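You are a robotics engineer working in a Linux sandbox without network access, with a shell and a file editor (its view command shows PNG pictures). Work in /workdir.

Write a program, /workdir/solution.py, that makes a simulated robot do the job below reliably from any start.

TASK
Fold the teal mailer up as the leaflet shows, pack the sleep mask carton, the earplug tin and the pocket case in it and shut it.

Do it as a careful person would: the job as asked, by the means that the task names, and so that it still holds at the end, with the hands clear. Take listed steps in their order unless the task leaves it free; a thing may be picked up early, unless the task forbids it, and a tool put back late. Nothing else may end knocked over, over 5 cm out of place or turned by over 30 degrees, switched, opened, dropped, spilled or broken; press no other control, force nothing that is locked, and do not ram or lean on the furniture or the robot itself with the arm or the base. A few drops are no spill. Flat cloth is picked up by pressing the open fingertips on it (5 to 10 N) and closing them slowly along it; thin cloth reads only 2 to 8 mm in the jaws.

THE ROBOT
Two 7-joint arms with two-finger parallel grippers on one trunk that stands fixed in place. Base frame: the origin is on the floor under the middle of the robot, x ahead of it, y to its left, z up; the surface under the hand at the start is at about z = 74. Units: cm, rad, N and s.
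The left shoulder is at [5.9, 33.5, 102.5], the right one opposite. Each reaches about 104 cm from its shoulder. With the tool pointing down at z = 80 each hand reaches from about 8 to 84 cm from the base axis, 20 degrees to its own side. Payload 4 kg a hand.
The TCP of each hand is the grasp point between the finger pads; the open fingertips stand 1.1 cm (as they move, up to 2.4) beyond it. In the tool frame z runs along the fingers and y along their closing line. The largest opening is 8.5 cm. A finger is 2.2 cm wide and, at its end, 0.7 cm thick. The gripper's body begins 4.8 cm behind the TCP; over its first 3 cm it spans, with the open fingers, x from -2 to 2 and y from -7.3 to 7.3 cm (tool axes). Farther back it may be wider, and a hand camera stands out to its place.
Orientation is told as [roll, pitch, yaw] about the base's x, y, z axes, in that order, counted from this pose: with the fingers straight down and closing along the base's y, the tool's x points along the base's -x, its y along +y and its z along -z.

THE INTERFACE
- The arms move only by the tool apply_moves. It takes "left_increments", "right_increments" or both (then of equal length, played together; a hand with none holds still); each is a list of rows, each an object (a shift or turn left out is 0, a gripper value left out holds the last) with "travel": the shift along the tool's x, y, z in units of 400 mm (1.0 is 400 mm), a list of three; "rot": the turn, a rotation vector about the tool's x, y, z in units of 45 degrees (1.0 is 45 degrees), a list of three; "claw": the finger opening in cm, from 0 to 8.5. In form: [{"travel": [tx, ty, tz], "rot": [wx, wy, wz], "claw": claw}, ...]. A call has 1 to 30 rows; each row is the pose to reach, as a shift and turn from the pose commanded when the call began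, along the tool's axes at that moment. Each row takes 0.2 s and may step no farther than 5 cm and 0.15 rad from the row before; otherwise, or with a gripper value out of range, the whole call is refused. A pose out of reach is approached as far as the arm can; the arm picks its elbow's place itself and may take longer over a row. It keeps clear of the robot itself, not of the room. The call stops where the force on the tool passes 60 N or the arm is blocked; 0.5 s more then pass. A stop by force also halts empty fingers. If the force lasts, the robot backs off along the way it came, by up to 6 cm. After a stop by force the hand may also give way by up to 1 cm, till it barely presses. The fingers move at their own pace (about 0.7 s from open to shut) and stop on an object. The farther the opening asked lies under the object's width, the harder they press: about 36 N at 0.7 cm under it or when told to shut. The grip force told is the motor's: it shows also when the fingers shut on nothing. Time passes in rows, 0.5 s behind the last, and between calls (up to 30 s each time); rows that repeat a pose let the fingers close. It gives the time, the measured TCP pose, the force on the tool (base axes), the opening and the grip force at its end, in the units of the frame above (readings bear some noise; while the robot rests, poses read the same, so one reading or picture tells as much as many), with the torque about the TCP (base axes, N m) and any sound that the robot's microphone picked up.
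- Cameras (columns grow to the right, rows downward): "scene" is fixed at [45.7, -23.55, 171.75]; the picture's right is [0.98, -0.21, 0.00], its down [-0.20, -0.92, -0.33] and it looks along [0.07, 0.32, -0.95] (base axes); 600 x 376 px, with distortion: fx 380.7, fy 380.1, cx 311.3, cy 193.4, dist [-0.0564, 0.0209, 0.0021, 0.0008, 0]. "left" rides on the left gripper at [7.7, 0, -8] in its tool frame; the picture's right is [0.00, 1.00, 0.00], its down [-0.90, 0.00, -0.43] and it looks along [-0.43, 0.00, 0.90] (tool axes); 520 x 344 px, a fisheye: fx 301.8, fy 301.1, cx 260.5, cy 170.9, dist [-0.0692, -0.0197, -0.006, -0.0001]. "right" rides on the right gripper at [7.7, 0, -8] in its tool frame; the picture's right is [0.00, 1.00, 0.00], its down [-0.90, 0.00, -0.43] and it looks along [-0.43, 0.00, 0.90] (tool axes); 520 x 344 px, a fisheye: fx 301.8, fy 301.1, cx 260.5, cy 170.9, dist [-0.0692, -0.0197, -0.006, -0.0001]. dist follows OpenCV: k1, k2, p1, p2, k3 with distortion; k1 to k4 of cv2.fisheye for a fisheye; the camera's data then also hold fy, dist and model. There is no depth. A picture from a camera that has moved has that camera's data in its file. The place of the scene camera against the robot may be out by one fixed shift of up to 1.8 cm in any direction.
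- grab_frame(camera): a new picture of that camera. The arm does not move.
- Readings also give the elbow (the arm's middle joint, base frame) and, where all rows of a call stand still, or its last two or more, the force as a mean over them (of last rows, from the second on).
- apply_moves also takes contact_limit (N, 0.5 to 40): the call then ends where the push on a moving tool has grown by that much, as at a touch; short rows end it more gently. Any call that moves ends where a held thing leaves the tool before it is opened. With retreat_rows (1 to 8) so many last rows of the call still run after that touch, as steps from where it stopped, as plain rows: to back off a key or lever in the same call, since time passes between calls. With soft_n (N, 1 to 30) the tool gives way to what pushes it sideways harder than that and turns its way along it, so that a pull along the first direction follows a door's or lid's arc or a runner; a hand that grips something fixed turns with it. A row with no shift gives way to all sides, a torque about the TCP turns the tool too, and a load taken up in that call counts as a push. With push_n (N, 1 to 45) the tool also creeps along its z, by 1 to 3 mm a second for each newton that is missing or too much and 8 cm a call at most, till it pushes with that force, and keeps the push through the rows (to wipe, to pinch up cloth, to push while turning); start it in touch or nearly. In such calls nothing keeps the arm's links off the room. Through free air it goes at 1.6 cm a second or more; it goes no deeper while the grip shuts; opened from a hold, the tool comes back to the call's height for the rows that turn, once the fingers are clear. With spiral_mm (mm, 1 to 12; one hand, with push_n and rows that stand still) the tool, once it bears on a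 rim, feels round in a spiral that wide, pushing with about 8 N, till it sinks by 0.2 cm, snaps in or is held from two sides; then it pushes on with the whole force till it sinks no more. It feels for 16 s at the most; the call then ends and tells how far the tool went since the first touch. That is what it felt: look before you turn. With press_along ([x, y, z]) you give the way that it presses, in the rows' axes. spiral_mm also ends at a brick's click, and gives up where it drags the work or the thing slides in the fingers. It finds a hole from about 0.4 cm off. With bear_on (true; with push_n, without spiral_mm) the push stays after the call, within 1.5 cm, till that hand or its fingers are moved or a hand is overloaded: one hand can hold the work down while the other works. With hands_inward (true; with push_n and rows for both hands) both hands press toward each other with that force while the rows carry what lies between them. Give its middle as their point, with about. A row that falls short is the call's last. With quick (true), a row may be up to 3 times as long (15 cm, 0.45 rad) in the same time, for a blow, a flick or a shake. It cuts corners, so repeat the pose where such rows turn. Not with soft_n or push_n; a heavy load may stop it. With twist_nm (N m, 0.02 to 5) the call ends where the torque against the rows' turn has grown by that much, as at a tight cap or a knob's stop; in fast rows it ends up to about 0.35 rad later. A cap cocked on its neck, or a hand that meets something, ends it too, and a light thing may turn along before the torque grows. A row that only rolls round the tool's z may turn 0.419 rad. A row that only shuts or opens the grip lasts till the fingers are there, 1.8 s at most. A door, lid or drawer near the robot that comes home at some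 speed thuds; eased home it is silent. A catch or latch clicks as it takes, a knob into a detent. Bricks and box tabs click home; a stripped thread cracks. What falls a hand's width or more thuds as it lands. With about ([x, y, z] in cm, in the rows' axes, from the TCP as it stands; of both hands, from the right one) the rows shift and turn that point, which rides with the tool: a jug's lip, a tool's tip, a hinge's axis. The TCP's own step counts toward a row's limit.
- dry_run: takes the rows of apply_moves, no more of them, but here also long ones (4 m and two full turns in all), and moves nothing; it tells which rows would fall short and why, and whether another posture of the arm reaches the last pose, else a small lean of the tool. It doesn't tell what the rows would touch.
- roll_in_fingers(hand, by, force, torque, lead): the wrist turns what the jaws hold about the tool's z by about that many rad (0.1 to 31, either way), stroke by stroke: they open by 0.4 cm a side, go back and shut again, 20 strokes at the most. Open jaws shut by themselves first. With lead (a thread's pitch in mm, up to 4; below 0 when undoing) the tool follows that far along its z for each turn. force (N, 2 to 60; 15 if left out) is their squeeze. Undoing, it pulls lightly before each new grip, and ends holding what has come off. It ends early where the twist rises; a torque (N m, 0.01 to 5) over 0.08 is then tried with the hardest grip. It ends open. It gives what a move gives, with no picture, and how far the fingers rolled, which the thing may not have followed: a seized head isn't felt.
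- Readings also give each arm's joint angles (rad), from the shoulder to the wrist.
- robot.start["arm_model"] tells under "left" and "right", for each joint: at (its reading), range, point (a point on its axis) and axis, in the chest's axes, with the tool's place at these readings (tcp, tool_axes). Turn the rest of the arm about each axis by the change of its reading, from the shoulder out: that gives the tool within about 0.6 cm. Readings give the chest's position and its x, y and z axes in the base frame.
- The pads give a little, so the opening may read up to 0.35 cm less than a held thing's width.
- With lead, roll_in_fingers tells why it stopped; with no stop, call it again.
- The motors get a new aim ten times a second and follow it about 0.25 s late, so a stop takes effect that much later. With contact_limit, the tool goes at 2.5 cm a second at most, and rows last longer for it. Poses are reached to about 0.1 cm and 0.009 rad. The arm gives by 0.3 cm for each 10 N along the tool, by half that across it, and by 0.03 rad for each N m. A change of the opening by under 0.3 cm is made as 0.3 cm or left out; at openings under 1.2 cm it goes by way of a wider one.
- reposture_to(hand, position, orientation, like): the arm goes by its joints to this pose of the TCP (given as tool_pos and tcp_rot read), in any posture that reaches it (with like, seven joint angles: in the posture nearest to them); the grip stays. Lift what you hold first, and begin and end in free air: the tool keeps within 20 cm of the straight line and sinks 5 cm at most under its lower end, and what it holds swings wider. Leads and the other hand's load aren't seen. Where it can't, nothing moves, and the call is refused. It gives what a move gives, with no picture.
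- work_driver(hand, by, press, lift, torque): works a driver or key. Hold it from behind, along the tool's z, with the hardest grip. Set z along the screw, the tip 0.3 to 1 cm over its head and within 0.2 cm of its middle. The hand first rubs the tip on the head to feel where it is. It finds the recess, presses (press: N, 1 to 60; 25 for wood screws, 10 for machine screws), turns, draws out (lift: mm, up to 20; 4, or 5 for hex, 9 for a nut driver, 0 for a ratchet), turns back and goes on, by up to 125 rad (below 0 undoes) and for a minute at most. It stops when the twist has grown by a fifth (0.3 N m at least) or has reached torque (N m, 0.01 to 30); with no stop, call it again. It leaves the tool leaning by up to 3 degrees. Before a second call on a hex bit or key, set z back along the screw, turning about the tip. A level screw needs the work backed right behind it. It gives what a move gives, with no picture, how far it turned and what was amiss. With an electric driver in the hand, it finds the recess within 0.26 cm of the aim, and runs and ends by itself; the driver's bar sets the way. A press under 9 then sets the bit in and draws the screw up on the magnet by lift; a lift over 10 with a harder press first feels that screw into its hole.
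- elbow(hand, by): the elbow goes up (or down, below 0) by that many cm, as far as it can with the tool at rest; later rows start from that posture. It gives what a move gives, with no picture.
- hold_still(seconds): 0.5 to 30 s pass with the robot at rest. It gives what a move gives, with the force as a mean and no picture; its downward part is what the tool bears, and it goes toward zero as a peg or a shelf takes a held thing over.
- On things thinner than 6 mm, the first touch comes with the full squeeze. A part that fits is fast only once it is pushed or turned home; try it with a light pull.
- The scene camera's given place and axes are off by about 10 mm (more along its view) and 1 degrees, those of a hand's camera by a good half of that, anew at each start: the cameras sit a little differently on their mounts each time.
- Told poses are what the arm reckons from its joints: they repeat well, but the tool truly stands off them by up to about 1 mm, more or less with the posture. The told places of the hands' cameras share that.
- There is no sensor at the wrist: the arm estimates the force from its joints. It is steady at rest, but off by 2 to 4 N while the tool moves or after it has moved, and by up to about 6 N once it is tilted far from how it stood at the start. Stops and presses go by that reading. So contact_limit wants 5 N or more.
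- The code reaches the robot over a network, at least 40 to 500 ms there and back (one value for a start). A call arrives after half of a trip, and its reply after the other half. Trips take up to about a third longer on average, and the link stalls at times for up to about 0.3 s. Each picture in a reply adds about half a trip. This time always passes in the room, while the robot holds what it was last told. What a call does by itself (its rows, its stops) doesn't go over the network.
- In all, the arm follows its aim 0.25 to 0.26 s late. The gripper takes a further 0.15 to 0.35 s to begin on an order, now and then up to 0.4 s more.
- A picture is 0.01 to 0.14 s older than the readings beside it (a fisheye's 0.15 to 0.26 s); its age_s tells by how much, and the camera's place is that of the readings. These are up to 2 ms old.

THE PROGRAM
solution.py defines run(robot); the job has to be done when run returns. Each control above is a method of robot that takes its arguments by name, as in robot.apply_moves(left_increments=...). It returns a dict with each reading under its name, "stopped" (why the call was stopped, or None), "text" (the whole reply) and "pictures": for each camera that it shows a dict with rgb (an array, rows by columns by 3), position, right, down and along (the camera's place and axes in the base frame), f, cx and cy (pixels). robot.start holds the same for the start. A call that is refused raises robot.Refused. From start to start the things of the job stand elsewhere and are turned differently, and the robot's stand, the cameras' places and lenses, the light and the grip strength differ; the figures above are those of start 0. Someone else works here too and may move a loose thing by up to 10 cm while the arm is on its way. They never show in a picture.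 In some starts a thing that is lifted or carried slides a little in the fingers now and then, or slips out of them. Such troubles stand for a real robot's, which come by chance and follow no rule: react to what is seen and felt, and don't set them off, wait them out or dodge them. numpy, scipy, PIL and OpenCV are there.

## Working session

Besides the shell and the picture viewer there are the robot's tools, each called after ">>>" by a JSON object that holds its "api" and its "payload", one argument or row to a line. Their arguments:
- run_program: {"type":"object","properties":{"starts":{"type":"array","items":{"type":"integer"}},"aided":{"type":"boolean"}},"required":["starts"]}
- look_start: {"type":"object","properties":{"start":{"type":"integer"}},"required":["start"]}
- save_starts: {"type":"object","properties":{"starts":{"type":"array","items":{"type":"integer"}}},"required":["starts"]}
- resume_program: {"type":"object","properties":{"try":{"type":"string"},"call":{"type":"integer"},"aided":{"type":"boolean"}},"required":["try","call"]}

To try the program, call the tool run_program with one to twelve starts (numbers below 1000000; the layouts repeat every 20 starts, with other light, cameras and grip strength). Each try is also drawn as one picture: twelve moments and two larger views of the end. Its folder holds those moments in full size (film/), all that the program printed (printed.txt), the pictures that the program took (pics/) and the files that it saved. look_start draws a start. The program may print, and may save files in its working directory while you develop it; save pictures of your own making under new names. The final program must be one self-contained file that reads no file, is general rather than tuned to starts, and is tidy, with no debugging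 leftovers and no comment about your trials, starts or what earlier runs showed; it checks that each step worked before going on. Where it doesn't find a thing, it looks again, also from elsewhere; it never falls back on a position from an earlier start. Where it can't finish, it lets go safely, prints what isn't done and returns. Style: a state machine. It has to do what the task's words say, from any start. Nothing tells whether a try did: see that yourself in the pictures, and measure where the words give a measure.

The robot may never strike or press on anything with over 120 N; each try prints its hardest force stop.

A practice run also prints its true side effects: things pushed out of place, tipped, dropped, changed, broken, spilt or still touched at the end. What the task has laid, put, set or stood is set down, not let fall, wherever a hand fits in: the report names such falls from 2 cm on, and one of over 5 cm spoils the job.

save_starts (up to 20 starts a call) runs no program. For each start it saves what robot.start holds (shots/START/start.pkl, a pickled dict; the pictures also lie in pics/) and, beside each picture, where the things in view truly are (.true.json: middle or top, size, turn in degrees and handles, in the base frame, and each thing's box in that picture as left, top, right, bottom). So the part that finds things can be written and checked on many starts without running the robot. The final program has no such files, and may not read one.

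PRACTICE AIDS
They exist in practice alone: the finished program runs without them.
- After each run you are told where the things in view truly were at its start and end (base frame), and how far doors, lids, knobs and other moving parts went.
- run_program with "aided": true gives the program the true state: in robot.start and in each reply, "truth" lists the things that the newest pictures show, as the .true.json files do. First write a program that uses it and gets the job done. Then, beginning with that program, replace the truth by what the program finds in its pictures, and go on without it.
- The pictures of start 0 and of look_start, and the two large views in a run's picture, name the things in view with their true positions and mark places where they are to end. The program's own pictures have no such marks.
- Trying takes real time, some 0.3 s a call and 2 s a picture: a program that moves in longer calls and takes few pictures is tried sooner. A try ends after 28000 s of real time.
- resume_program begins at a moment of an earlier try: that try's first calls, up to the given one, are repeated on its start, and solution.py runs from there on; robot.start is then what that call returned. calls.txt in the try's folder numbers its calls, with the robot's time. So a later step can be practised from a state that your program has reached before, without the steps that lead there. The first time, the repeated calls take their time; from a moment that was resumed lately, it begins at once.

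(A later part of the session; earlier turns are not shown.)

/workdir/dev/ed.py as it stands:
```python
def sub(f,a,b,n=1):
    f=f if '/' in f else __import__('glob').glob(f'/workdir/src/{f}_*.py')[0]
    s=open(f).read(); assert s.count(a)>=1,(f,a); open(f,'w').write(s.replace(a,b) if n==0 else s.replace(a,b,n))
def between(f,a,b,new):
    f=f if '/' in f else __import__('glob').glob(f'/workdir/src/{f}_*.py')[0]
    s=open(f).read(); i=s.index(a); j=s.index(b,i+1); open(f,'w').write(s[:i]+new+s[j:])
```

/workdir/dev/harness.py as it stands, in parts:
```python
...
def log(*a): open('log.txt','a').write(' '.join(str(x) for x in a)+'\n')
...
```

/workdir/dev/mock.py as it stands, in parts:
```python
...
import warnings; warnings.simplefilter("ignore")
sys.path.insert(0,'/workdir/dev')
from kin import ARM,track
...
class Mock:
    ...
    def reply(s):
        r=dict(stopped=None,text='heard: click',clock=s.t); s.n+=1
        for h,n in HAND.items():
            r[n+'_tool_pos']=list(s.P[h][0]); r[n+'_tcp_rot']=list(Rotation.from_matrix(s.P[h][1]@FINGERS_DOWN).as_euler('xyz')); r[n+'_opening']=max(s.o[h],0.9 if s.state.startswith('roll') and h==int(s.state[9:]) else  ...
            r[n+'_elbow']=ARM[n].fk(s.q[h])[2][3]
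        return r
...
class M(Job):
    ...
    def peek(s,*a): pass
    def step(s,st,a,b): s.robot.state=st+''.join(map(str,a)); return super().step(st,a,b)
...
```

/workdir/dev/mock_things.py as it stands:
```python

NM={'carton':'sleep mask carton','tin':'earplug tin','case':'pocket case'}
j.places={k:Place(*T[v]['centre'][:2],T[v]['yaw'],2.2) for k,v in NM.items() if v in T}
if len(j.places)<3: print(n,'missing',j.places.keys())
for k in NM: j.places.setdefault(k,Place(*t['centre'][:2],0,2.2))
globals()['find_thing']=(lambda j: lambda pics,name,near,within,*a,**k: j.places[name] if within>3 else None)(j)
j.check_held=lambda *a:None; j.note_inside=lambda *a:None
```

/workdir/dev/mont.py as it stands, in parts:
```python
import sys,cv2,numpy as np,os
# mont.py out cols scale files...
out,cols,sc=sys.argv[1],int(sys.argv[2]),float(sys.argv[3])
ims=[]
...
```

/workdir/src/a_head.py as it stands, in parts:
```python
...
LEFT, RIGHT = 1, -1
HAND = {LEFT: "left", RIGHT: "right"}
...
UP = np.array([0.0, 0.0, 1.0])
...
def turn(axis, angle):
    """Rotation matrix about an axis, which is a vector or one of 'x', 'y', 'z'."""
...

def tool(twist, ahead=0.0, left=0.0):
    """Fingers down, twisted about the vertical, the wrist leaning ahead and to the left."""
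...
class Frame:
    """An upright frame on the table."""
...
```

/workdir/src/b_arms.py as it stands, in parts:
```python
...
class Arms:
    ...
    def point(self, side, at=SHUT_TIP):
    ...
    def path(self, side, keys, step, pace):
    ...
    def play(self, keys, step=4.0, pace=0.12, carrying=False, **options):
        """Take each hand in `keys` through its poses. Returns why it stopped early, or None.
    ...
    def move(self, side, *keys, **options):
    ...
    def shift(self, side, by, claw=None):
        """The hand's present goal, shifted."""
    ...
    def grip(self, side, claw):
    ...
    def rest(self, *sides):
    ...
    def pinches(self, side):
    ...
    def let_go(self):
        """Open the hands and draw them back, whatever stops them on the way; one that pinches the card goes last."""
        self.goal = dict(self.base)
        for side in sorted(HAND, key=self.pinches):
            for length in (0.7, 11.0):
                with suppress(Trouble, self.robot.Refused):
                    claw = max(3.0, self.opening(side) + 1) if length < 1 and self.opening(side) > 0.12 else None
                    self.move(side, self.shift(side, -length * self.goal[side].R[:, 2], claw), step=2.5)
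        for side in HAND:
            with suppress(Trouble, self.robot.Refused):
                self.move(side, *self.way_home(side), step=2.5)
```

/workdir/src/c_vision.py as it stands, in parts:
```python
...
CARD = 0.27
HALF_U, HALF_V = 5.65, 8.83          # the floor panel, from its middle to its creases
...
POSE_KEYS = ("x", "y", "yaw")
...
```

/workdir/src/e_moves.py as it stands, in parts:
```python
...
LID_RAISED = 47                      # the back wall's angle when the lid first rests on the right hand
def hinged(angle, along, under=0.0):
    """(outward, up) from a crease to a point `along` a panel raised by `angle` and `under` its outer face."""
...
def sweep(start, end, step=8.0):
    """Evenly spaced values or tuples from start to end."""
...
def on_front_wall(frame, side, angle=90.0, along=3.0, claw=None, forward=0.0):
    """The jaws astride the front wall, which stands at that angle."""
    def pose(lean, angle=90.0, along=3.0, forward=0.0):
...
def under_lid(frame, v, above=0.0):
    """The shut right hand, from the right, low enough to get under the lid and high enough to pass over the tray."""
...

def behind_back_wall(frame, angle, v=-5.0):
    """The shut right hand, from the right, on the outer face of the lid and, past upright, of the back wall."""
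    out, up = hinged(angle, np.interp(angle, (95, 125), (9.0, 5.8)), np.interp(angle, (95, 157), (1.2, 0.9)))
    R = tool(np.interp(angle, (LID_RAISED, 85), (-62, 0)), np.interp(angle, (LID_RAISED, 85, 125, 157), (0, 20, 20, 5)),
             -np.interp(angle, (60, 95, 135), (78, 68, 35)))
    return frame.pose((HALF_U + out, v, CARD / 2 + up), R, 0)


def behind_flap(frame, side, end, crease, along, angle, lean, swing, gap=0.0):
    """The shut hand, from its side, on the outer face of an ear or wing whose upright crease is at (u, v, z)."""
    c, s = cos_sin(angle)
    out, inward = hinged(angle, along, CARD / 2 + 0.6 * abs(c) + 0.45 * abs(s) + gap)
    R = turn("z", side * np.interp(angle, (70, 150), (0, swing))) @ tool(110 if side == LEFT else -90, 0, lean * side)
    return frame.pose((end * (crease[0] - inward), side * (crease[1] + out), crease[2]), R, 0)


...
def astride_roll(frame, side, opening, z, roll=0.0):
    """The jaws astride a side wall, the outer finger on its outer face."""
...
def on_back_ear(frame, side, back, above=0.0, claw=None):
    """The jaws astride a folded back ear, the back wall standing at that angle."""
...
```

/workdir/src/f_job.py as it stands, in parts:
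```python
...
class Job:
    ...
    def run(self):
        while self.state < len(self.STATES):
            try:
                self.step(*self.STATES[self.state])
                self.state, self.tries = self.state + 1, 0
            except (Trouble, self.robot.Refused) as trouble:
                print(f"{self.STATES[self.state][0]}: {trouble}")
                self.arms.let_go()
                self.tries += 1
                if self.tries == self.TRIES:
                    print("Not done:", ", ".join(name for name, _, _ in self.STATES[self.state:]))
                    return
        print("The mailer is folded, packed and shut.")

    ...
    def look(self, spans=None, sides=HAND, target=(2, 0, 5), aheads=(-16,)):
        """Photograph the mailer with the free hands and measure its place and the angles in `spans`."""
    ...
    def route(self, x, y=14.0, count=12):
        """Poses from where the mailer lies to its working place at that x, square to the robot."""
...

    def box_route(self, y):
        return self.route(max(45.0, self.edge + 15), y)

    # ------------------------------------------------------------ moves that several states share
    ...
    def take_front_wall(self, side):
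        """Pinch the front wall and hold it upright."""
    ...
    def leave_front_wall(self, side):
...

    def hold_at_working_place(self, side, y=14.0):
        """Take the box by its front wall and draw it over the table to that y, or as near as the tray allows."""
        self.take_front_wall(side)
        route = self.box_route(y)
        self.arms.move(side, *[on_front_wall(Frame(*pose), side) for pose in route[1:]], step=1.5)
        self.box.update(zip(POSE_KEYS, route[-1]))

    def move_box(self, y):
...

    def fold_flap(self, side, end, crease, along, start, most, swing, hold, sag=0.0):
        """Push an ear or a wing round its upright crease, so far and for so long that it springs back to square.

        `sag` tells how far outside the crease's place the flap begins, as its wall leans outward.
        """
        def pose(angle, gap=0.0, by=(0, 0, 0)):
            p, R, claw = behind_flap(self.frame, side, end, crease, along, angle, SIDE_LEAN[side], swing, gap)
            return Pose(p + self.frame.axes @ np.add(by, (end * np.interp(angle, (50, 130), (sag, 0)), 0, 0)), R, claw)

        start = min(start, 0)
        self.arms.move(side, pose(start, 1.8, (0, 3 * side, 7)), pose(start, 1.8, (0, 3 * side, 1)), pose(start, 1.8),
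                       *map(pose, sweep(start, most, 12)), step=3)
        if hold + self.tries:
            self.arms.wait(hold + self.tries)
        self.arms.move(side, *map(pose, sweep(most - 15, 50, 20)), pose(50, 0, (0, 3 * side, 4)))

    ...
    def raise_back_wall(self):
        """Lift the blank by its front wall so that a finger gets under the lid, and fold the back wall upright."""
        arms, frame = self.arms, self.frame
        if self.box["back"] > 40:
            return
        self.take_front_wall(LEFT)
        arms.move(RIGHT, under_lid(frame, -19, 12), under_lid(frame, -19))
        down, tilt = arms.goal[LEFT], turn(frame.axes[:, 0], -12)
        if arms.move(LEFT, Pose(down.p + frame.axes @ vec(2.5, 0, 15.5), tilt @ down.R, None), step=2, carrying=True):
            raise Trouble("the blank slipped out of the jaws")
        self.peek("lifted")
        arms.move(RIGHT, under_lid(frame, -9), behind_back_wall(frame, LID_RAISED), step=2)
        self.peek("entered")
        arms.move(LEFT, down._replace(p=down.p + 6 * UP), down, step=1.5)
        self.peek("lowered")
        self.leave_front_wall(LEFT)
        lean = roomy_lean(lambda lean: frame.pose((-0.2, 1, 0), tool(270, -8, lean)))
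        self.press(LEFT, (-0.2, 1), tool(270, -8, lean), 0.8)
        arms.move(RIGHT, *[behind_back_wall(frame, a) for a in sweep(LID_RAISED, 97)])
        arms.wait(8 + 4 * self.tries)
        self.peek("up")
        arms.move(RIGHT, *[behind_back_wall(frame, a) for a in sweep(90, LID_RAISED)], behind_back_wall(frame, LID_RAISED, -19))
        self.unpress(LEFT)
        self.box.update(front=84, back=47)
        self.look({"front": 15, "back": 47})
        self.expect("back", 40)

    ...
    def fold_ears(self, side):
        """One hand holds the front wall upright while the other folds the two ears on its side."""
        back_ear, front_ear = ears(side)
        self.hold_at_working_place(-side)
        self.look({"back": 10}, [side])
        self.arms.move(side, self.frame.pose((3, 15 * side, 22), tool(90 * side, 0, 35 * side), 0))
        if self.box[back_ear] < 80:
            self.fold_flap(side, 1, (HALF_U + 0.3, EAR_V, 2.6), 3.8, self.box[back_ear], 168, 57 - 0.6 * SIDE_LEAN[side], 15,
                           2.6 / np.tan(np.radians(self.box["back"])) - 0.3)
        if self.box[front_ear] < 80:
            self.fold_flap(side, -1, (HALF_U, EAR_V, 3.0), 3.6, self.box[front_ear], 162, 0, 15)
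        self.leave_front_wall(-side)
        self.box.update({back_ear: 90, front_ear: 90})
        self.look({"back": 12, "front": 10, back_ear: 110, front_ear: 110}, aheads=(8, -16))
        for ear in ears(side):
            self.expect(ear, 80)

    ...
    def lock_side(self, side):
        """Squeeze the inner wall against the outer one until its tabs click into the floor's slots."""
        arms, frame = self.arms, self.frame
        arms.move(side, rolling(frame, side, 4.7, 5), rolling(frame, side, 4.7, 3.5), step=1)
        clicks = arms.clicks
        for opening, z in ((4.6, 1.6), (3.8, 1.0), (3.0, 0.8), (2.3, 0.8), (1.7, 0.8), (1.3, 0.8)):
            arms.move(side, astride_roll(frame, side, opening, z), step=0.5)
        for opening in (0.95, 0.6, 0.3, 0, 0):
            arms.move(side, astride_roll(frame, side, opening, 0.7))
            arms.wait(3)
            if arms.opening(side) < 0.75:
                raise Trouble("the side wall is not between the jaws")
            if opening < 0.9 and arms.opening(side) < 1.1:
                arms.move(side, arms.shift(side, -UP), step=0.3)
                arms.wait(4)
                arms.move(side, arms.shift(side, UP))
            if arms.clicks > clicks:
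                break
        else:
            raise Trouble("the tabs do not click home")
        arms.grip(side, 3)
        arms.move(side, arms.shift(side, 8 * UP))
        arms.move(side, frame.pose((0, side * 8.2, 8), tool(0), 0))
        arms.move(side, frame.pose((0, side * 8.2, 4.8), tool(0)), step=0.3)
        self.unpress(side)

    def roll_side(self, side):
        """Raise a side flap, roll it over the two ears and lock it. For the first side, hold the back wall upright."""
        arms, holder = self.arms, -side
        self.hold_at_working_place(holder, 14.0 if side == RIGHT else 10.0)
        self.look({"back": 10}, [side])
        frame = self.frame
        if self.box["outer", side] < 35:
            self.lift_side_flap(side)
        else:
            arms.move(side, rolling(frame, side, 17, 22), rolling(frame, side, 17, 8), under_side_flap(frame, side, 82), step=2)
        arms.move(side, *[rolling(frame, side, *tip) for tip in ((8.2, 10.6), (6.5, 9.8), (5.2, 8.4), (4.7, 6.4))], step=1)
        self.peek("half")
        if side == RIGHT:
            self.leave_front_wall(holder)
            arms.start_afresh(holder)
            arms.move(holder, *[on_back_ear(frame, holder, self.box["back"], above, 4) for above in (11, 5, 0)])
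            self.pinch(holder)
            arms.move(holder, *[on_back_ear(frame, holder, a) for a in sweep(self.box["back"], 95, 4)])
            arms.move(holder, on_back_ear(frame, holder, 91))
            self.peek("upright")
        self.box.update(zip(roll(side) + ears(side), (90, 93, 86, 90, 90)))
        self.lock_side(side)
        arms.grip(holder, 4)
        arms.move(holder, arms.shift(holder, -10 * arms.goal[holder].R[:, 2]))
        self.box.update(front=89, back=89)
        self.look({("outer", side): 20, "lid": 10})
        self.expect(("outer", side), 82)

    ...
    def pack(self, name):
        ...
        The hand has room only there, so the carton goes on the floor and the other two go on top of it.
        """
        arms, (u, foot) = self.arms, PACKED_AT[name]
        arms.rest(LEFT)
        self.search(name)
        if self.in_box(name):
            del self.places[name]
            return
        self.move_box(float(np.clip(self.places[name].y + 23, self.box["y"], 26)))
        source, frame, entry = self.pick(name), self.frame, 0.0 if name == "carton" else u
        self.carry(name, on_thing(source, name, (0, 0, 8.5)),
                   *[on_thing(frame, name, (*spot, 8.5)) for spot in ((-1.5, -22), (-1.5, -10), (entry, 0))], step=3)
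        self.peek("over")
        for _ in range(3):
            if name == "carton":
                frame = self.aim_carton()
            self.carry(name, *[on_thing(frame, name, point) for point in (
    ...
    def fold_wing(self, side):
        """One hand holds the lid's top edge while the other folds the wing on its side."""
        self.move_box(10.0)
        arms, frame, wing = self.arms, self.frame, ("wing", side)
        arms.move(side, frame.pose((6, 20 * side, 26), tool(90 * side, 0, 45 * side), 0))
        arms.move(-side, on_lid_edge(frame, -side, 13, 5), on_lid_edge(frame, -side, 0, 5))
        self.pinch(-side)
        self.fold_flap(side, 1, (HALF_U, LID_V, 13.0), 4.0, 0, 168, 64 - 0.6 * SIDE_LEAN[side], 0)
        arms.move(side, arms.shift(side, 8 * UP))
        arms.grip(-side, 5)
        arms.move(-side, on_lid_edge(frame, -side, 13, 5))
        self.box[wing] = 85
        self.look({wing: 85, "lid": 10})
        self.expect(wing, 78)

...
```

View /tmp/m.png

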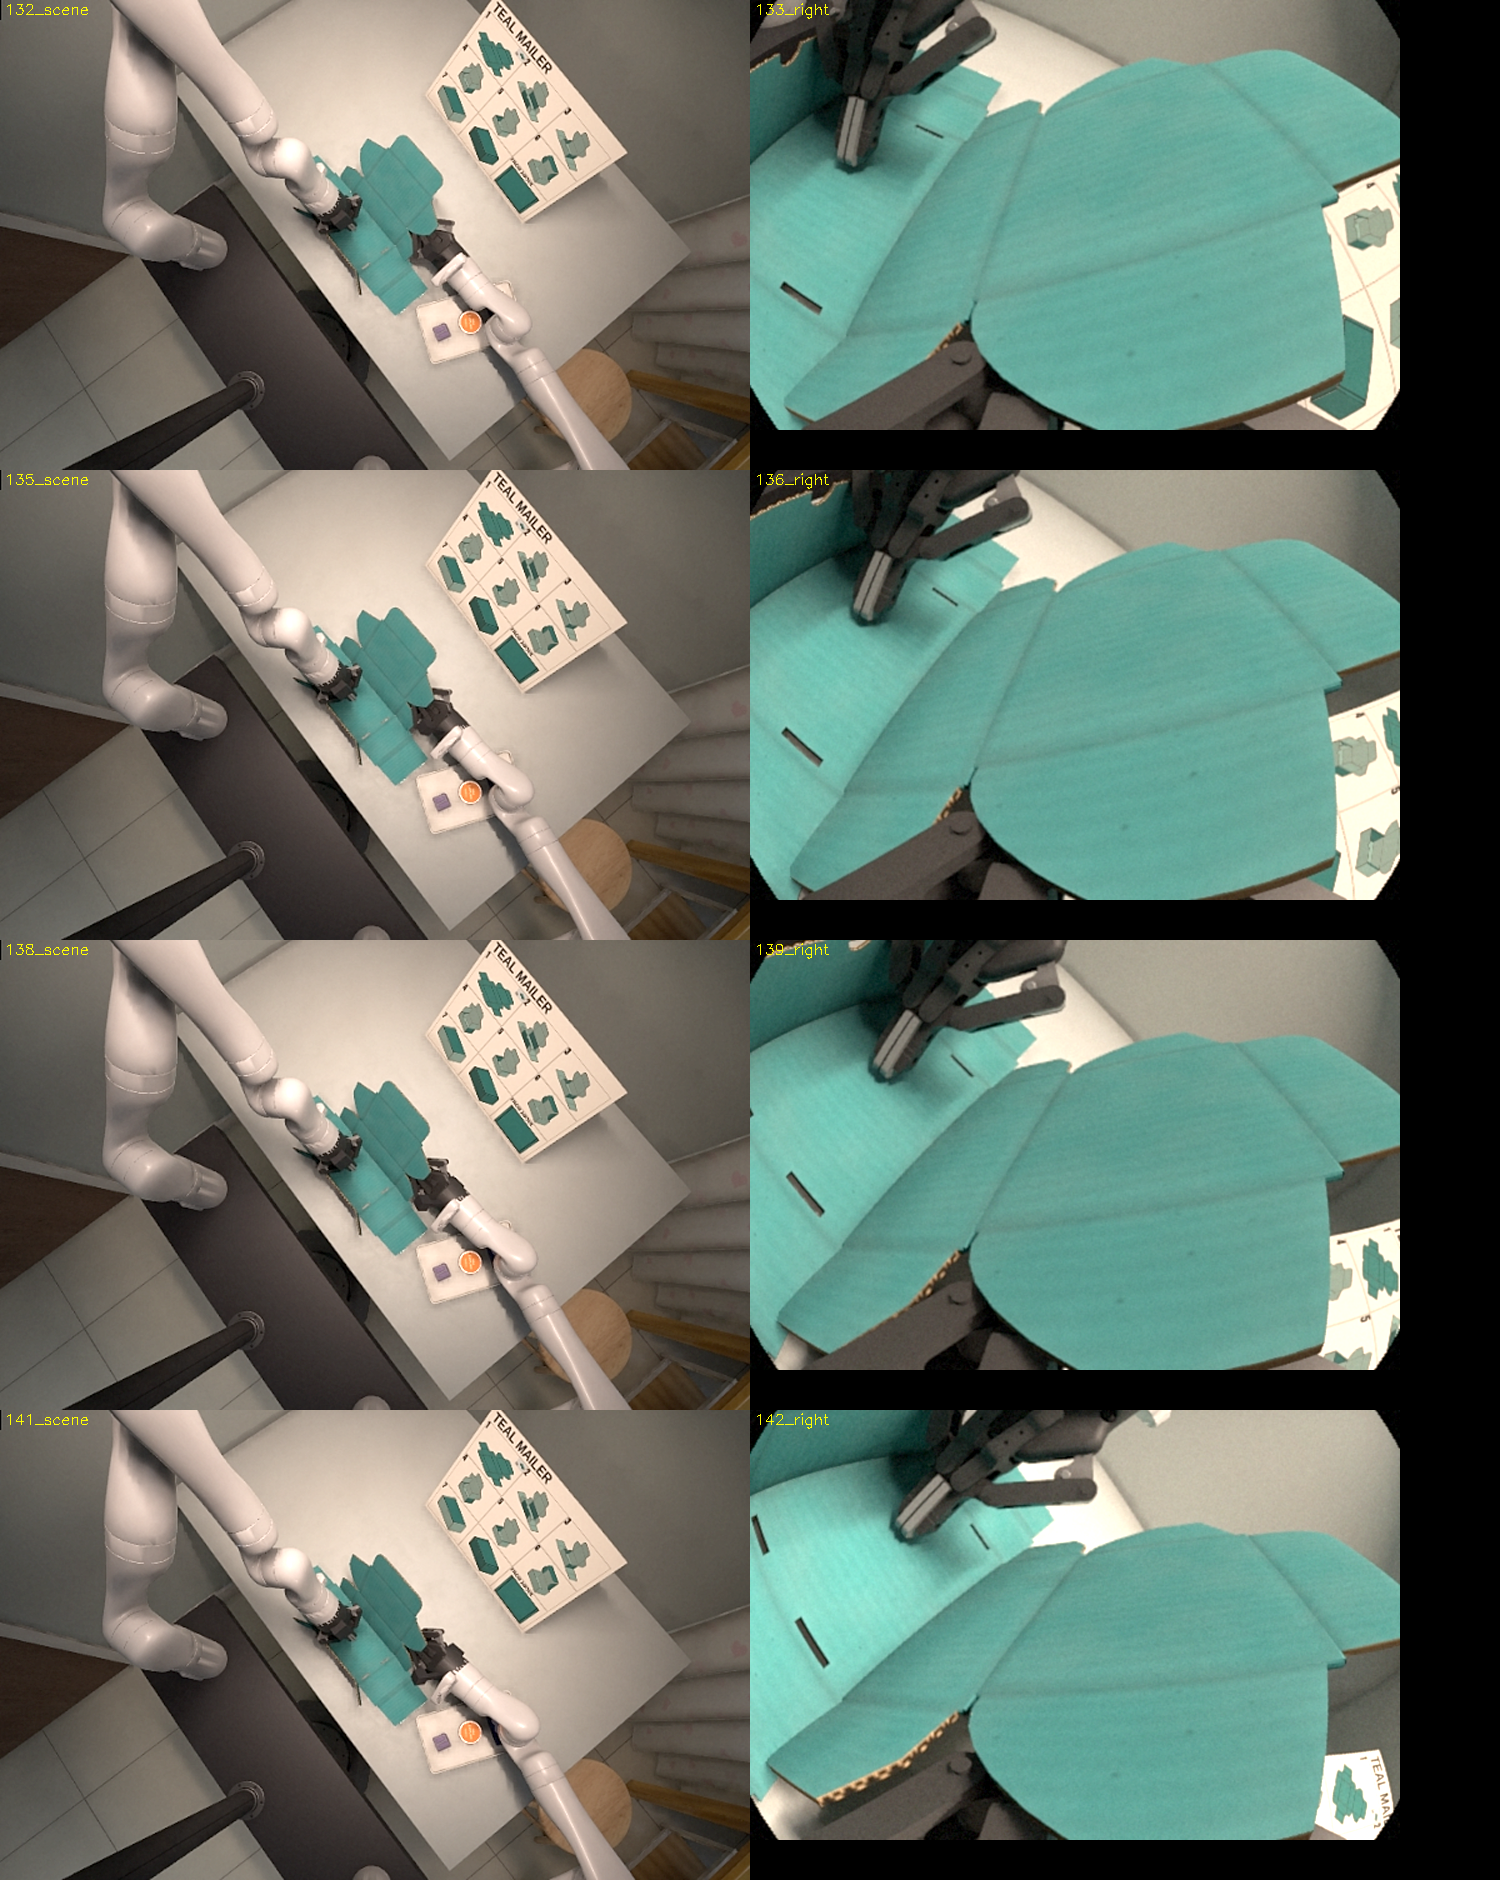

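```bash
cd /workdir && cp -r src tmp/src_088 && cat > tmp/e1.py <<'EOF'
import sys; sys.path.insert(0,'/workdir/dev')
from ed import *
between('e','def behind_back_wall','def behind_flap','''def behind_back_wall(frame, angle, v=-5.0):
    """The shut right hand, from the right, flat on the outer face of the lid and, past upright, of the back wall."""
    out, up = hinged(angle, np.interp(angle, (60, 95, 125), (11.5, 9.0, 5.8)), np.interp(angle, (95, 157), (1.2, 0.9)))
    R = tool(0, np.interp(angle, (LID_RAISED, 85, 125, 157), (8, 20, 20, 5)),
             -np.interp(angle, (LID_RAISED, 95, 135), (80, 68, 35)))
    return frame.pose((HALF_U + out, v, CARD / 2 + up), turn("y", max(0, 90 - angle)) @ R, 0)


''')
sub('f','''        arms, frame = self.arms, self.frame
        if self.box["back"] > 40:
            return
        self.take_front_wall(LEFT)
''','''        self.move_along(self.route(self.edge + 15.3, np.clip(self.box["y"], 14, 28)))
        arms, frame = self.arms, self.frame
        if self.box["back"] > 40:
            return
        self.take_front_wall(LEFT)
''')
sub('f','''        arms.move(RIGHT, under_lid(frame, -9), behind_back_wall(frame, LID_RAISED), step=2)
        self.peek("entered")
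        arms.move(LEFT, down._replace(p=down.p + 6 * UP), down, step=1.5)
''','''        arms.move(RIGHT, under_lid(frame, -9), step=2)
        self.peek("entered")
        arms.play({LEFT: [down._replace(p=down.p + 6 * UP), down], RIGHT: [behind_back_wall(frame, LID_RAISED)]}, step=1.5)
''')
sub('f','''        arms.move(RIGHT, *[behind_back_wall(frame, a) for a in sweep(LID_RAISED, 97)])
''','''        self.peek("pressed")
        arms.move(RIGHT, *[behind_back_wall(frame, a) for a in sweep(LID_RAISED, 97, 4)])
''')
between('f','    def hold_at_working_place','    def fold_flap','''    def draw_along(self, side, route):
        """Take the mailer by its front wall, draw it over the table and keep hold of it."""
        self.take_front_wall(side)
        self.arms.move(side, *[on_front_wall(Frame(*pose), side) for pose in route[1:]], step=1.5)
        self.box.update(zip(POSE_KEYS, route[-1]))

    def move_along(self, route):
        """Bring the mailer to the end of a route, unless it is near enough already."""
        if np.any(abs(route[-1] - route[0]) > (3, 2, 8)):
            self.draw_along(RIGHT, route)
            self.leave_front_wall(RIGHT)
            self.look()
            self.arms.rest(*HAND)

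''')
sub('f','self.hold_at_working_place(-side)','self.draw_along(-side, self.box_route(14.0))')
sub('f','self.hold_at_working_place(holder, 14.0 if side == RIGHT else 10.0)','self.draw_along(holder, self.box_route(14.0 if side == RIGHT else 10.0))')
sub('f','self.move_box(float(np.clip(self.places[name].y + 23, self.box["y"], 26)))','self.move_along(self.box_route(np.clip(self.places[name].y + 23, self.box["y"], 26)))')
sub('f','self.move_box(10.0)','self.move_along(self.box_route(10.0))')
sub('f','''    def box_route(self, y):
''','''    def box_route(self, y):
        """The route to that y, or as near as the tray allows, at a distance where both arms work freely."""
''')
sub('f','''        clicks = arms.clicks
        for opening, z''','''        for opening, z''')
sub('f','''        for opening in (0.95, 0.6, 0.3, 0, 0):
            arms.move(side, astride_roll(frame, side, opening, 0.7))
''','''        for opening, back in ((0.95, 91), (0.6, 94), (0.3, 97), (0, 100), (0, 103)):
            arms.move(side, astride_roll(frame, side, opening, 0.7))
            if side == RIGHT:
                arms.move(LEFT, on_back_ear(frame, LEFT, back))
''')
sub('f','''            if arms.clicks > clicks:
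                break
''','''            if arms.clicks:
                break
''')
sub('f','''        arms.grip(side, 3)
        arms.move(side, arms.shift(side, 8 * UP))
''','''        if side == RIGHT:
            arms.move(LEFT, on_back_ear(frame, LEFT, 91))
        arms.grip(side, 3)
        arms.move(side, arms.shift(side, 8 * UP))
''')
sub('f','''            arms.move(holder, on_back_ear(frame, holder, 91))
            self.peek("upright")
''','''            self.peek("upright")
''')
sub('f','''        """Squeeze the inner wall against the outer one until its tabs click into the floor's slots."""''',
'''        """Squeeze the inner wall against the outer one until its tabs click into the floor's slots.

        While the back wall leans, its ear holds the first roll up, so the left hand draws that wall in step by step.
        """''')
sub('f','''                self.state, self.tries = self.state + 1, 0
''','''                self.state, self.tries, self.arms.clicks = self.state + 1, 0, 0
''')
sub('b','''whatever stops them on the way; one that pinches the card goes last."""''','''whatever stops them on the way; the one that holds the card goes last."""''')
sub('b','sorted(HAND, key=self.pinches)','sorted(HAND, key=lambda side: (self.pinches(side), -self.point(side)[2]))')
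EOF
python3 tmp/e1.py && python3 dev/mock.py "range(20)" | grep -v "is folded"
```

```text
0 e32 end(47,10) t1004: [roll_side1 y59@7] [shut_lid y64@77]
1 e22 end(45,10) t1018: [square_up y59@3] [roll_side1 y59@9] [shut_lid y64@77]
2 e22 end(45,10) t1041: [roll_side1 y59@9] [shut_lid y64@77]
3 e32 end(47,10) t1030: [roll_side1 y59@7] [shut_lid y64@77]
4 e22 end(45,10) t1007: [roll_side1 y59@9] [shut_lid y64@77]
5 e27 end(45,10) t1024: [roll_side1 y59@9] [shut_lid y64@77]
6 e19 end(45,13) t1042: [square_up y62@3] [raise_front_wall arms13@11] [fold_ears1 y65@10] [roll_side1 y62@7] [shut_lid y66@77]
7 e27 end(45,10) t1008: [roll_side1 y59@9] [shut_lid y64@77]
8 e22 end(45,10) t1002: [roll_side1 y59@9] [shut_lid y64@77]
9 e27 end(45,10) t1032: [fold_ears1 y61@10] [roll_side1 y59@9] [shut_lid y64@77]
10 e32 end(47,15) t1066: [square_up y59@9] [raise_front_wall y59@0 arms15@11] [raise_back_wall y59@0] [crease_back_wall y59@0] [fold_ears1 y66@10] [fold_ears-1 y59@19] [roll_side-1 y59@42] [roll_side1 y64@7] [shut_lid y68@77]
11 e32 end(47,10) t994: [roll_side1 y59@7] [shut_lid y64@77]
12 e24 end(45,10) t1034: [roll_side1 y59@9] [shut_lid y64@77]
13 e28 end(45,10) t1046: [square_up y64@3] [roll_side1 y59@9] [shut_lid y64@77]
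14 e32 end(47,10) t1014: [roll_side1 y59@7] [shut_lid y64@77]
15 e23 end(45,10) t1033: [raise_back_wall Lerr3.8@19 y68@18] [crease_back_wall Lerr34.6@0 y67@0] [roll_side1 y59@9] [shut_lid y64@77]
16 e24 end(45,10) t1014: [roll_side1 y59@9] [shut_lid y64@77]
17 e28 end(45,10) t1049: [roll_side1 y59@9] [shut_lid y64@77]
18 e21 end(45,10) t1001: [roll_side1 y59@9] [shut_lid y64@77]
19 e26 end(45,10) t999: [roll_side1 y59@9] [shut_lid y64@77]
shut_lid: the tuck does not pass the front wall
shut_lid: the tuck does not pass the front wall
shut_lid: the tuck does not pass the front wall
shut_lid: the tuck does not pass the front wall
shut_lid: the tuck does not pass the front wall
Not done: shut_lid
shut_lid: the tuck does not pass the front wall
shut_lid: the tuck does not pass the front wall
shut_lid: the tuck does not pass the front wall
shut_lid: the tuck does not pass the front wall
shut_lid: the tuck does not pass the front wall
Not done: shut_lid
shut_lid: the tuck does not pass the front wall
shut_lid: the tuck does not pass the front wall
shut_lid: the tuck does not pass the front wall
shut_lid: the tuck does not pass the front wall
shut_lid: the tuck does not pass the front wall
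Not done: shut_lid
shut_lid: the tuck does not pass the front wall
shut_lid: the tuck does not pass the front wall
shut_lid: the tuck does not pass the front wall
shut_lid: the tuck does not pass the front wall
shut_lid: the tuck does not pass the front wall
Not done: shut_lid
shut_lid: the tuck does not pass the front wall
shut_lid: the tuck does not pass the front wall
shut_lid: the tuck does not pass the front wall
shut_lid: the tuck does not pass the front wall
shut_lid: the tuck does not pass the front wall
Not done: shut_lid
shut_lid: the tuck does not pass the front wall
shut_lid: the tuck does not pass the front wall
shut_lid: the tuck does not pass the front wall
shut_lid: the tuck does not pass the front wall
shut_lid: the tuck does not pass the front wall
Not done: shut_lid
shut_lid: the tuck does not pass the front wall
shut_lid: the tuck does not pass the front wall
shut_lid: the tuck does not pass the front wall
shut_lid: the tuck does not pass the front wall
shut_lid: the tuck does not pass the front wall
Not done: shut_lid
shut_lid: the tuck does not pass the front wall
shut_lid: the tuck does not pass the front wall
shut_lid: the tuck does not pass the front wall
shut_lid: the tuck does not pass the front wall
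shut_lid: the tuck does not pass the front wall
Not done: shut_lid
shut_lid: the tuck does not pass the front wall
shut_lid: the tuck does not pass the front wall
shut_lid: the tuck does not pass the front wall
shut_lid: the tuck does not pass the front wall
shut_lid: the tuck does not pass the front wall
Not done: shut_lid
shut_lid: the tuck does not pass the front wall
shut_lid: the tuck does not pass the front wall
shut_lid: the tuck does not pass the front wall
shut_lid: the tuck does not pass the front wall
shut_lid: the tuck does not pass the front wall
Not done: shut_lid
shut_lid: the tuck does not pass the front wall
shut_lid: the tuck does not pass the front wall
shut_lid: the tuck does not pass the front wall
shut_lid: the tuck does not pass the front wall
shut_lid: the tuck does not pass the front wall
Not done: shut_lid
shut_lid: the tuck does not pass the front wall
shut_lid: the tuck does not pass the front wall
shut_lid: the tuck does not pass the front wall
shut_lid: the tuck does not pass the front wall
shut_lid: the tuck does not pass the front wall
Not done: shut_lid
shut_lid: the tuck does not pass the front wall
shut_lid: the tuck does not pass the front wall
shut_lid: the tuck does not pass the front wall
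shut_lid: the tuck does not pass the front wall
shut_lid: the tuck does not pass the front wall
Not done: shut_lid
shut_lid: the tuck does not pass the front wall
shut_lid: the tuck does not pass the front wall
shut_lid: the tuck does not pass the front wall
shut_lid: the tuck does not pass the front wall
shut_lid: the tuck does not pass the front wall
Not done: shut_lid
shut_lid: the tuck does not pass the front wall
shut_lid: the tuck does not pass the front wall
shut_lid: the tuck does not pass the front wall
shut_lid: the tuck does not pass the front wall
shut_lid: the tuck does not pass the front wall
Not done: shut_lid
shut_lid: the tuck does not pass the front wall
shut_lid: the tuck does not pass the front wall
shut_lid: the tuck does not pass the front wall
shut_lid: the tuck does not pass the front wall
shut_lid: the tuck does not pass the front wall
Not done: shut_lid
shut_lid: the tuck does not pass the front wall
shut_lid: the tuck does not pass the front wall
shut_lid: the tuck does not pass the front wall
shut_lid: the tuck does not pass the front wall
shut_lid: the tuck does not pass the front wall
Not done: shut_lid
shut_lid: the tuck does not pass the front wall
shut_lid: the tuck does not pass the front wall
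shut_lid: the tuck does not pass the front wall
shut_lid: the tuck does not pass the front wall
shut_lid: the tuck does not pass the front wall
Not done: shut_lid
shut_lid: the tuck does not pass the front wall
shut_lid: the tuck does not pass the front wall
shut_lid: the tuck does not pass the front wall
shut_lid: the tuck does not pass the front wall
shut_lid: the tuck does not pass the front wall
Not done: shut_lid
shut_lid: the tuck does not pass the front wall
shut_lid: the tuck does not pass the front wall
shut_lid: the tuck does not pass the front wall
shut_lid: the tuck does not pass the front wall
shut_lid: the tuck does not pass the front wall
Not done: shut_lid
```

```bash
cd /workdir && sed -i "s/r\[n+'_force'\]=\[0,0,15\]/r[n+'_force']=[0,0,0 if h==-1 and s.state=='shut_lid' else 15]/" dev/mock.py && python3 dev/mock.py "[15]" raise_back_wall | cut -c1-200
```

```text
15 e23 end(45,10) t728: [raise_back_wall Lerr3.8@19 y68@18] [crease_back_wall Lerr34.6@0 y67@0] [roll_side1 y59@9]
The mailer is folded, packed and shut.
33 [ 41.  50. 102.] [ 14.3  37.3 143.5] [-0.4  0.2  0.   1.7 -0.   1.2  2. ] 0.0 | [ 43. -38. 102.] [ 13.5 -36.9 143.7]
36 [32.1 18.7 84.1] [ 20.1  32.2 142.1] [ 0.1  0.3 -0.1  2.4 -0.8  0.5 -1. ] 0.0 | [ 43. -38. 102.] [ 13.5 -36.9 143.7]
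37 [32.4 18.7 79.4] [ 26.9  34.1 139. ] [-0.   0.5 -0.2  2.4 -1.   0.3 -0.7] 0.0 | [ 43. -38. 102.] [ 13.5 -36.9 143.7]
38 [32.4 18.7 79.4] [ 26.9  34.1 139. ] [-0.   0.5 -0.2  2.4 -1.   0.3 -0.7] 0.0 | [ 43. -38. 102.] [ 13.5 -36.9 143.7]
39 [32.4 18.7 79.4] [ 26.9  34.1 139. ] [-0.   0.5 -0.2  2.4 -1.   0.3 -0.7] 0 | [50.3 -6.9 79. ] [ 40.2 -55.5 112.2]
40 [34.9 18.7 94.9] [ 13.4  34.1 143.9] [-0.1  0.2 -0.   2.2 -0.7  0.9 -1. ] 0.0 | [50.3 -6.9 79. ] [ 40.2 -55.5 112.2]
41 [34.9 18.7 94.9] [ 13.4  34.1 143.9] [-0.1  0.2 -0.   2.2 -0.7  0.9 -1. ] 0 | [50.4  3.1 79. ] [ 43.9 -50.1 108.8]
42 [32.4 18.7 79.4] [ 27.   34.8 138.9] [-0.1  0.5 -0.3  2.4 -1.   0.3 -0.8] 0.0 | [52.7  7.  81.9] [ 45.4 -47.5  99.3]
43 [32.4 18.7 79.4] [ 27.   34.8 138.9] [-0.1  0.5 -0.3  2.4 -1.   0.3 -0.8] 0.0 | [52.7  7.  81.9] [ 45.4 -47.5  99.3]
44 [32.4 18.7 89.4] [ 14.1  32.  143.8] [ 0.2  0.2  0.1  2.3 -0.6  0.7 -1.2] 0.0 | [52.7  7.  81.9] [ 45.4 -47.5  99.3]
45 [37.5 16.3 78. ] [ 33.2  45.8 131.9] [-0.4  0.8 -0.9  2.4 -1.4 -0.3 -0.4] 0.0 | [52.7  7.  81.9] [ 45.4 -47.5  99.3]
46 [37.5 16.3 76.2] [ 35.5  47.1 129. ] [-0.4  0.9 -0.9  2.4 -1.2 -0.4 -0.5] 0.0 | [52.7  7.  81.9] [ 45.4 -47.5  99.3]
47 [37.5 16.3 76.2] [ 35.5  47.1 129. ] [-0.4  0.9 -0.9  2.4 -1.2 -0.4 -0.5] 0 | [44.3  7.3 83.8] [ 44.8 -48.8 106.3]
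49 [37.5 16.3 76.2] [ 35.5  47.1 129. ] [-0.4  0.9 -0.9  2.4 -1.2 -0.4 -0.5] 0 | [52.6 -7.  81.9] [ 39.  -58.6  96.9]
50 [37.5 16.3 78.7] [ 32.2  44.9 133.2] [-0.4  0.8 -0.9  2.4 -1.5 -0.3 -0.3] 0.0 | [52.6 -7.  81.9] [ 39.  -58.6  96.9]
51 [34.2 26.3 99.2] [ 28.7  68.2 106.8] [-1.   1.5 -2.5  2.3 -2.1 -1.6  2.8] 0.0 | [33.5  0.5 98.9] [ 10.6 -34.7 144.3]
52 [33.5 28.4 98.9] [39.2 58.6 98.7] [-0.6  1.7 -3.   2.3 -2.2 -2.   3.1] 3.8 | [33.5  0.5 98.9] [ 10.6 -34.7 144.3]
```

```bash
cd /workdir && python3 - <<'EOF'
import numpy as np,glob,re
for d in sorted(glob.glob('runs/083_*')+glob.glob('runs/088_*')):
    J=np.loadtxt(d+'/joints.txt'); st=[(int(m[1]),m[2]) for m in re.finditer(r'^(\d+) == (\w+)',open(d+'/log.txt').read(),re.M)]
    out=[]
    for (a,n),(b,_) in zip(st,st[1:]+[(9999,'')]):
        j=J[(J[:,0]>a)&(J[:,0]<=b)]
        if len(j) and (j[:,8].max()>57 or n=='raise_back_wall'): out.append(f'{n}: ey{j[:,8].max():.0f} q6 {j[:,15].min():.2f} q5 {j[:,14].min():.2f}')
    print(d[5:],out)
EOF
dev/mk "PEEK=['raise_back']; STOP='fold_ears'; TRUTH=False; HALT=True; CAMS=('scene','right')"
```

```text
083_start1 ['raise_back_wall: ey37 q6 -0.07 q5 -0.68', 'roll_side: ey63 q6 0.61 q5 -0.83']
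083_start11 ['raise_back_wall: ey37 q6 0.21 q5 -1.03', 'roll_side: ey63 q6 0.62 q5 -0.82']
083_start12 ['raise_back_wall: ey38 q6 -0.17 q5 -0.74', 'roll_side: ey64 q6 0.58 q5 -0.84']
083_start13 ['raise_back_wall: ey37 q6 -0.05 q5 -0.70', 'roll_side: ey64 q6 0.60 q5 -0.84']
083_start14 ['raise_back_wall: ey37 q6 0.19 q5 -1.03', 'roll_side: ey63 q6 0.63 q5 -0.82']
083_start3 ['raise_back_wall: ey37 q6 0.21 q5 -1.05', 'roll_side: ey63 q6 0.61 q5 -0.83']
083_start7 ['raise_back_wall: ey38 q6 -0.01 q5 -1.10', 'roll_side: ey63 q6 0.60 q5 -0.84']
083_start9 ['raise_back_wall: ey47 q6 -0.03 q5 -1.45']
088_start106 ['raise_back_wall: ey48 q6 0.39 q5 -1.45']
088_start108 ['raise_back_wall: ey39 q6 -0.15 q5 -0.75', 'roll_side: ey63 q6 0.60 q5 -0.83']
088_start109 ['raise_back_wall: ey39 q6 0.22 q5 -1.28', 'roll_side: ey63 q6 0.60 q5 -0.82']
088_start110 ['raise_back_wall: ey42 q6 0.45 q5 -1.13', 'roll_side: ey58 q6 -0.24 q5 -0.84', 'roll_side: ey66 q6 0.62 q5 -0.78']
088_start111 ['raise_back_wall: ey37 q6 0.23 q5 -1.03', 'roll_side: ey63 q6 0.62 q5 -0.83']
088_start113 ['raise_back_wall: ey37 q6 -0.05 q5 -0.70', 'roll_side: ey64 q6 0.61 q5 -0.83']
088_start115 ['raise_back_wall: ey39 q6 -0.17 q5 -0.75', 'roll_side: ey64 q6 0.59 q5 -0.83']
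088_start116 ['raise_back_wall: ey37 q6 -0.04 q5 -0.71', 'roll_side: ey64 q6 0.61 q5 -0.83']
088_start117 ['raise_back_wall: ey44 q6 -0.13 q5 -0.70', 'roll_side: ey64 q6 0.59 q5 -0.84']
088_start119 ['raise_back_wall: ey41 q6 -0.18 q5 -0.97', 'raise_back_wall: ey40 q6 0.35 q5 -0.75', 'raise_back_wall: ey43 q6 0.50 q5 -0.62', 'raise_back_wall: ey43 q6 0.48 q5 -0.60', 'raise_back_wall: ey44 q6 0.49 q5 -0.58']
```

>>> {"api": "resume_program", "payload": {
  "try": "088_start119",
  "call": 88,
  "aided": true
}}

```text
start 119: the program ran to its end; ended at 327 s after 50 calls; force stops 0; side effects: none; picture: runs/091_start119/film.png
truly, at the start (base frame, cm): teal mailer middle [42.0, 17.9, 74.1], turned -117.0 degrees; sleep mask carton middle [52.5, -22.4, 75.3], turned -110.0 degrees; teal mailer inside top [42.4, 17.7, 74.3], turned -117.0 degrees; earplug tin middle [45.5, -19.6, 75.3], turned -122.0 degrees; pocket case middle [38.9, -17.4, 75.3], turned -106.0 degrees; teal mailer back wall middle [49.9, 14.0, 74.1], turned to -0.0 degrees (shut 90.0, open 0.0); teal mailer left back ear middle [54.7, 23.8, 74.1], turned to 0.0 degrees (shut 90.0, open 0.0); teal mailer lid middle [57.6, 10.1, 74.1], turned to -0.0 degrees (shut 90.0, open 0.0); teal mailer left lid wing middle [62.1, 19.0, 74.1], turned to 0.0 degrees (shut 90.0, open 0.0); teal mailer left outer wall middle [47.4, 28.6, 74.1], turned to -0.0 degrees (shut 90.0, open 0.0); teal mailer left wall top middle [49.0, 31.7, 74.1], turned to 0.0 degrees (shut 90.0, open 0.0); teal mailer right back ear middle [44.8, 4.2, 74.1], turned to 0.0 degrees (shut 90.0, open 0.0); teal mailer right lid wing middle [53.1, 1.1, 74.1], turned to 0.0 degrees (shut 90.0, open 0.0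); order tray middle [46.0, -19.8, 74.5], turned -112.0 degrees; teal mailer left inner wall middle [50.5, 34.8, 74.1], turned to 0.0 degrees (shut 90.0, open 0.0); teal mailer tuck flap middle [65.0, 6.3, 74.1], turned to -0.0 degrees (shut 90.0, open 0.0)
truly, at the end (base frame, cm): teal mailer middle [36.4, 13.8, 74.2], turned -92.0 degrees; sleep mask carton middle [52.5, -22.4, 75.3], turned -110.0 degrees; teal mailer inside top [36.8, 13.8, 74.3], turned -92.0 degrees; earplug tin middle [45.5, -19.6, 75.3], turned -122.0 degrees; pocket case middle [38.9, -17.4, 75.3], turned -106.0 degrees; teal mailer right lid wing middle [44.1, 3.5, 85.7], turned to 1.4 degrees (shut 90.0, open 0.0); teal mailer left lid wing middle [45.0, 23.5, 85.7], turned to 0.1 degrees (shut 90.0, open 0.0); teal mailer tuck flap middle [46.3, 13.4, 93.7], turned to 0.0 degrees (shut 90.0, open 0.0); teal mailer left front ear middle [30.0, 24.9, 77.1], turned to -23.6 degrees (shut 90.0, open 0.0); teal mailer right front ear middle [29.0, 3.4, 77.1], turned to -28.2 degrees (shut 90.0, open 0.0); teal mailer lid middle [44.6, 13.5, 85.7], turned to 1.3 degrees (shut 90.0, open 0.0); teal mailer right back ear middle [42.6, 2.6, 77.0], turned to -9.5 degrees (shut 90.0, open 0.0); teal mailer left back ear middle [43.5, 24.5, 77.0], turned to -9.5 degrees (shut 90.0, open 0.0); teal mailer right wall top middle [35.7, -1.6, 74.2], turned to 0.0 degrees (shut 90.0, open 0.0); teal mailer right outer wall middle [35.9, 1.9, 74.2], turned to 0.1 degrees (shut 90.0, open 0.0); teal mailer left wall top middle [37.0, 29.3, 74.2], turned to -0.5 degrees (shut 90.0, open 0.0)
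truly, parts that move: teal mailer back wall turns from 90 (shut) to 0 (open) degrees: -0 at the start, -0 to 147.1 on the way, 147.1 at the end; teal mailer left back ear turns from 90 (shut) to 0 (open) degrees: 0 at the start, -18.6 to 0.1 on the way, -9.5 at the end; teal mailer lid turns from 90 (shut) to 0 (open) degrees: -0 at the start, -0 to 7.7 on the way, 1.3 at the end; teal mailer left lid wing turns from 90 (shut) to 0 (open) degrees: 0 at the start, 0 to 0.1 on the way, 0.1 at the end; teal mailer left outer wall turns from 90 (shut) to 0 (open) degrees: -0 at the start, -0 to 1.8 on the way, -0 at the end; teal mailer left wall top turns from 90 (shut) to 0 (open) degrees: 0 at the start, -0.5 to 0.4 on the way, -0.5 at the end; teal mailer right back ear turns from 90 (shut) to 0 (open) degrees: 0 at the start, -18.6 to 0.1 on the way, -9.5 at the end; teal mailer right lid wing turns from 90 (shut) to 0 (open) degrees: 0 at the start, 0 to 4.6 on the way, 1.4 at the end
```

```bash
cd /workdir && cat runs/091_start119/log.txt | cut -c1-330; python3 dev/mont.py /tmp/m.png 2 1.1 $(ls runs/091_start119/pics/*.png | sed -n 3,8p)
```

```text
resume /workdir/runs/089_start119/ckpt0088.pkl 0.0
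88 == raise_back_wall () try0 t=210
  98 lifted |l[-3.1  2.8 19.1] F[-0.  1. -1.] o0.29 |r[ 12.4 -19.    4.1] F[ 1. -1. -0.] o0.00 [39.2, 12.7, 88.0] -1 t 30 FR63 [('rw', [17.4, -13.0, 8.2]), ('rbe', [9.6, -13.1, 12.3])]
  101 entered |l[-3.1  2.9 19.1] F[-1.  1.  0.] o0.29 |r[12.4 -8.9  4.1] F[ 1. -1.  0.] o0.00 [39.3, 12.8, 88.2] 0 t 28 FR65 rw2 [('rw', [17.8, -12.7, 8.9]), ('rbe', [9.8, -13.0, 12.8]), ('LI', [17.7, -2.9, 6.9])]
  104 lowered |l[-5.6  3.2  3.4] F[0. 1. 2.] o0.29 |r[14.3 -5.   7.7] F[ 2. -1. -2.] o0.00 [36.8, 14.2, 76.6] -1 t 25 FR115 BA2 
  110 pressed |l[-0.   0.8  0.6] F[ 1.  1. 13.] o0.00 |r[14.3 -5.   7.7] F[ 1. -2. -2.] o0.00 [36.7, 13.8, 74.1] -1 t 0 FR88 LI8 BA42 lfe-24 
  114 up |l[-0.1  0.8  0.6] F[-1. -0. 12.] o0.00 |r[ 5.9 -5.1  9. ] F[ 7. -2.  2.] o0.00 [36.5, 13.8, 74.1] -2 t 0 BA90 LI3 
  120 look [36.6 14.  -2. ] err [0.1 0.2 0. ] sup 0.74 
121 == crease_back_wall () try0 t=277
   ! 132 ['stopped in row 4 (left hand): the held thing left the tool; the commanded pose is now the measured one']
  137 look [36.4 13.9 -2.5] err [ 0.   0.1 -0.5] sup 0.85 LI 0/1 rbe -12/-10 lbe -10/-10
138 == fold_ears (1,) try0 t=327
```

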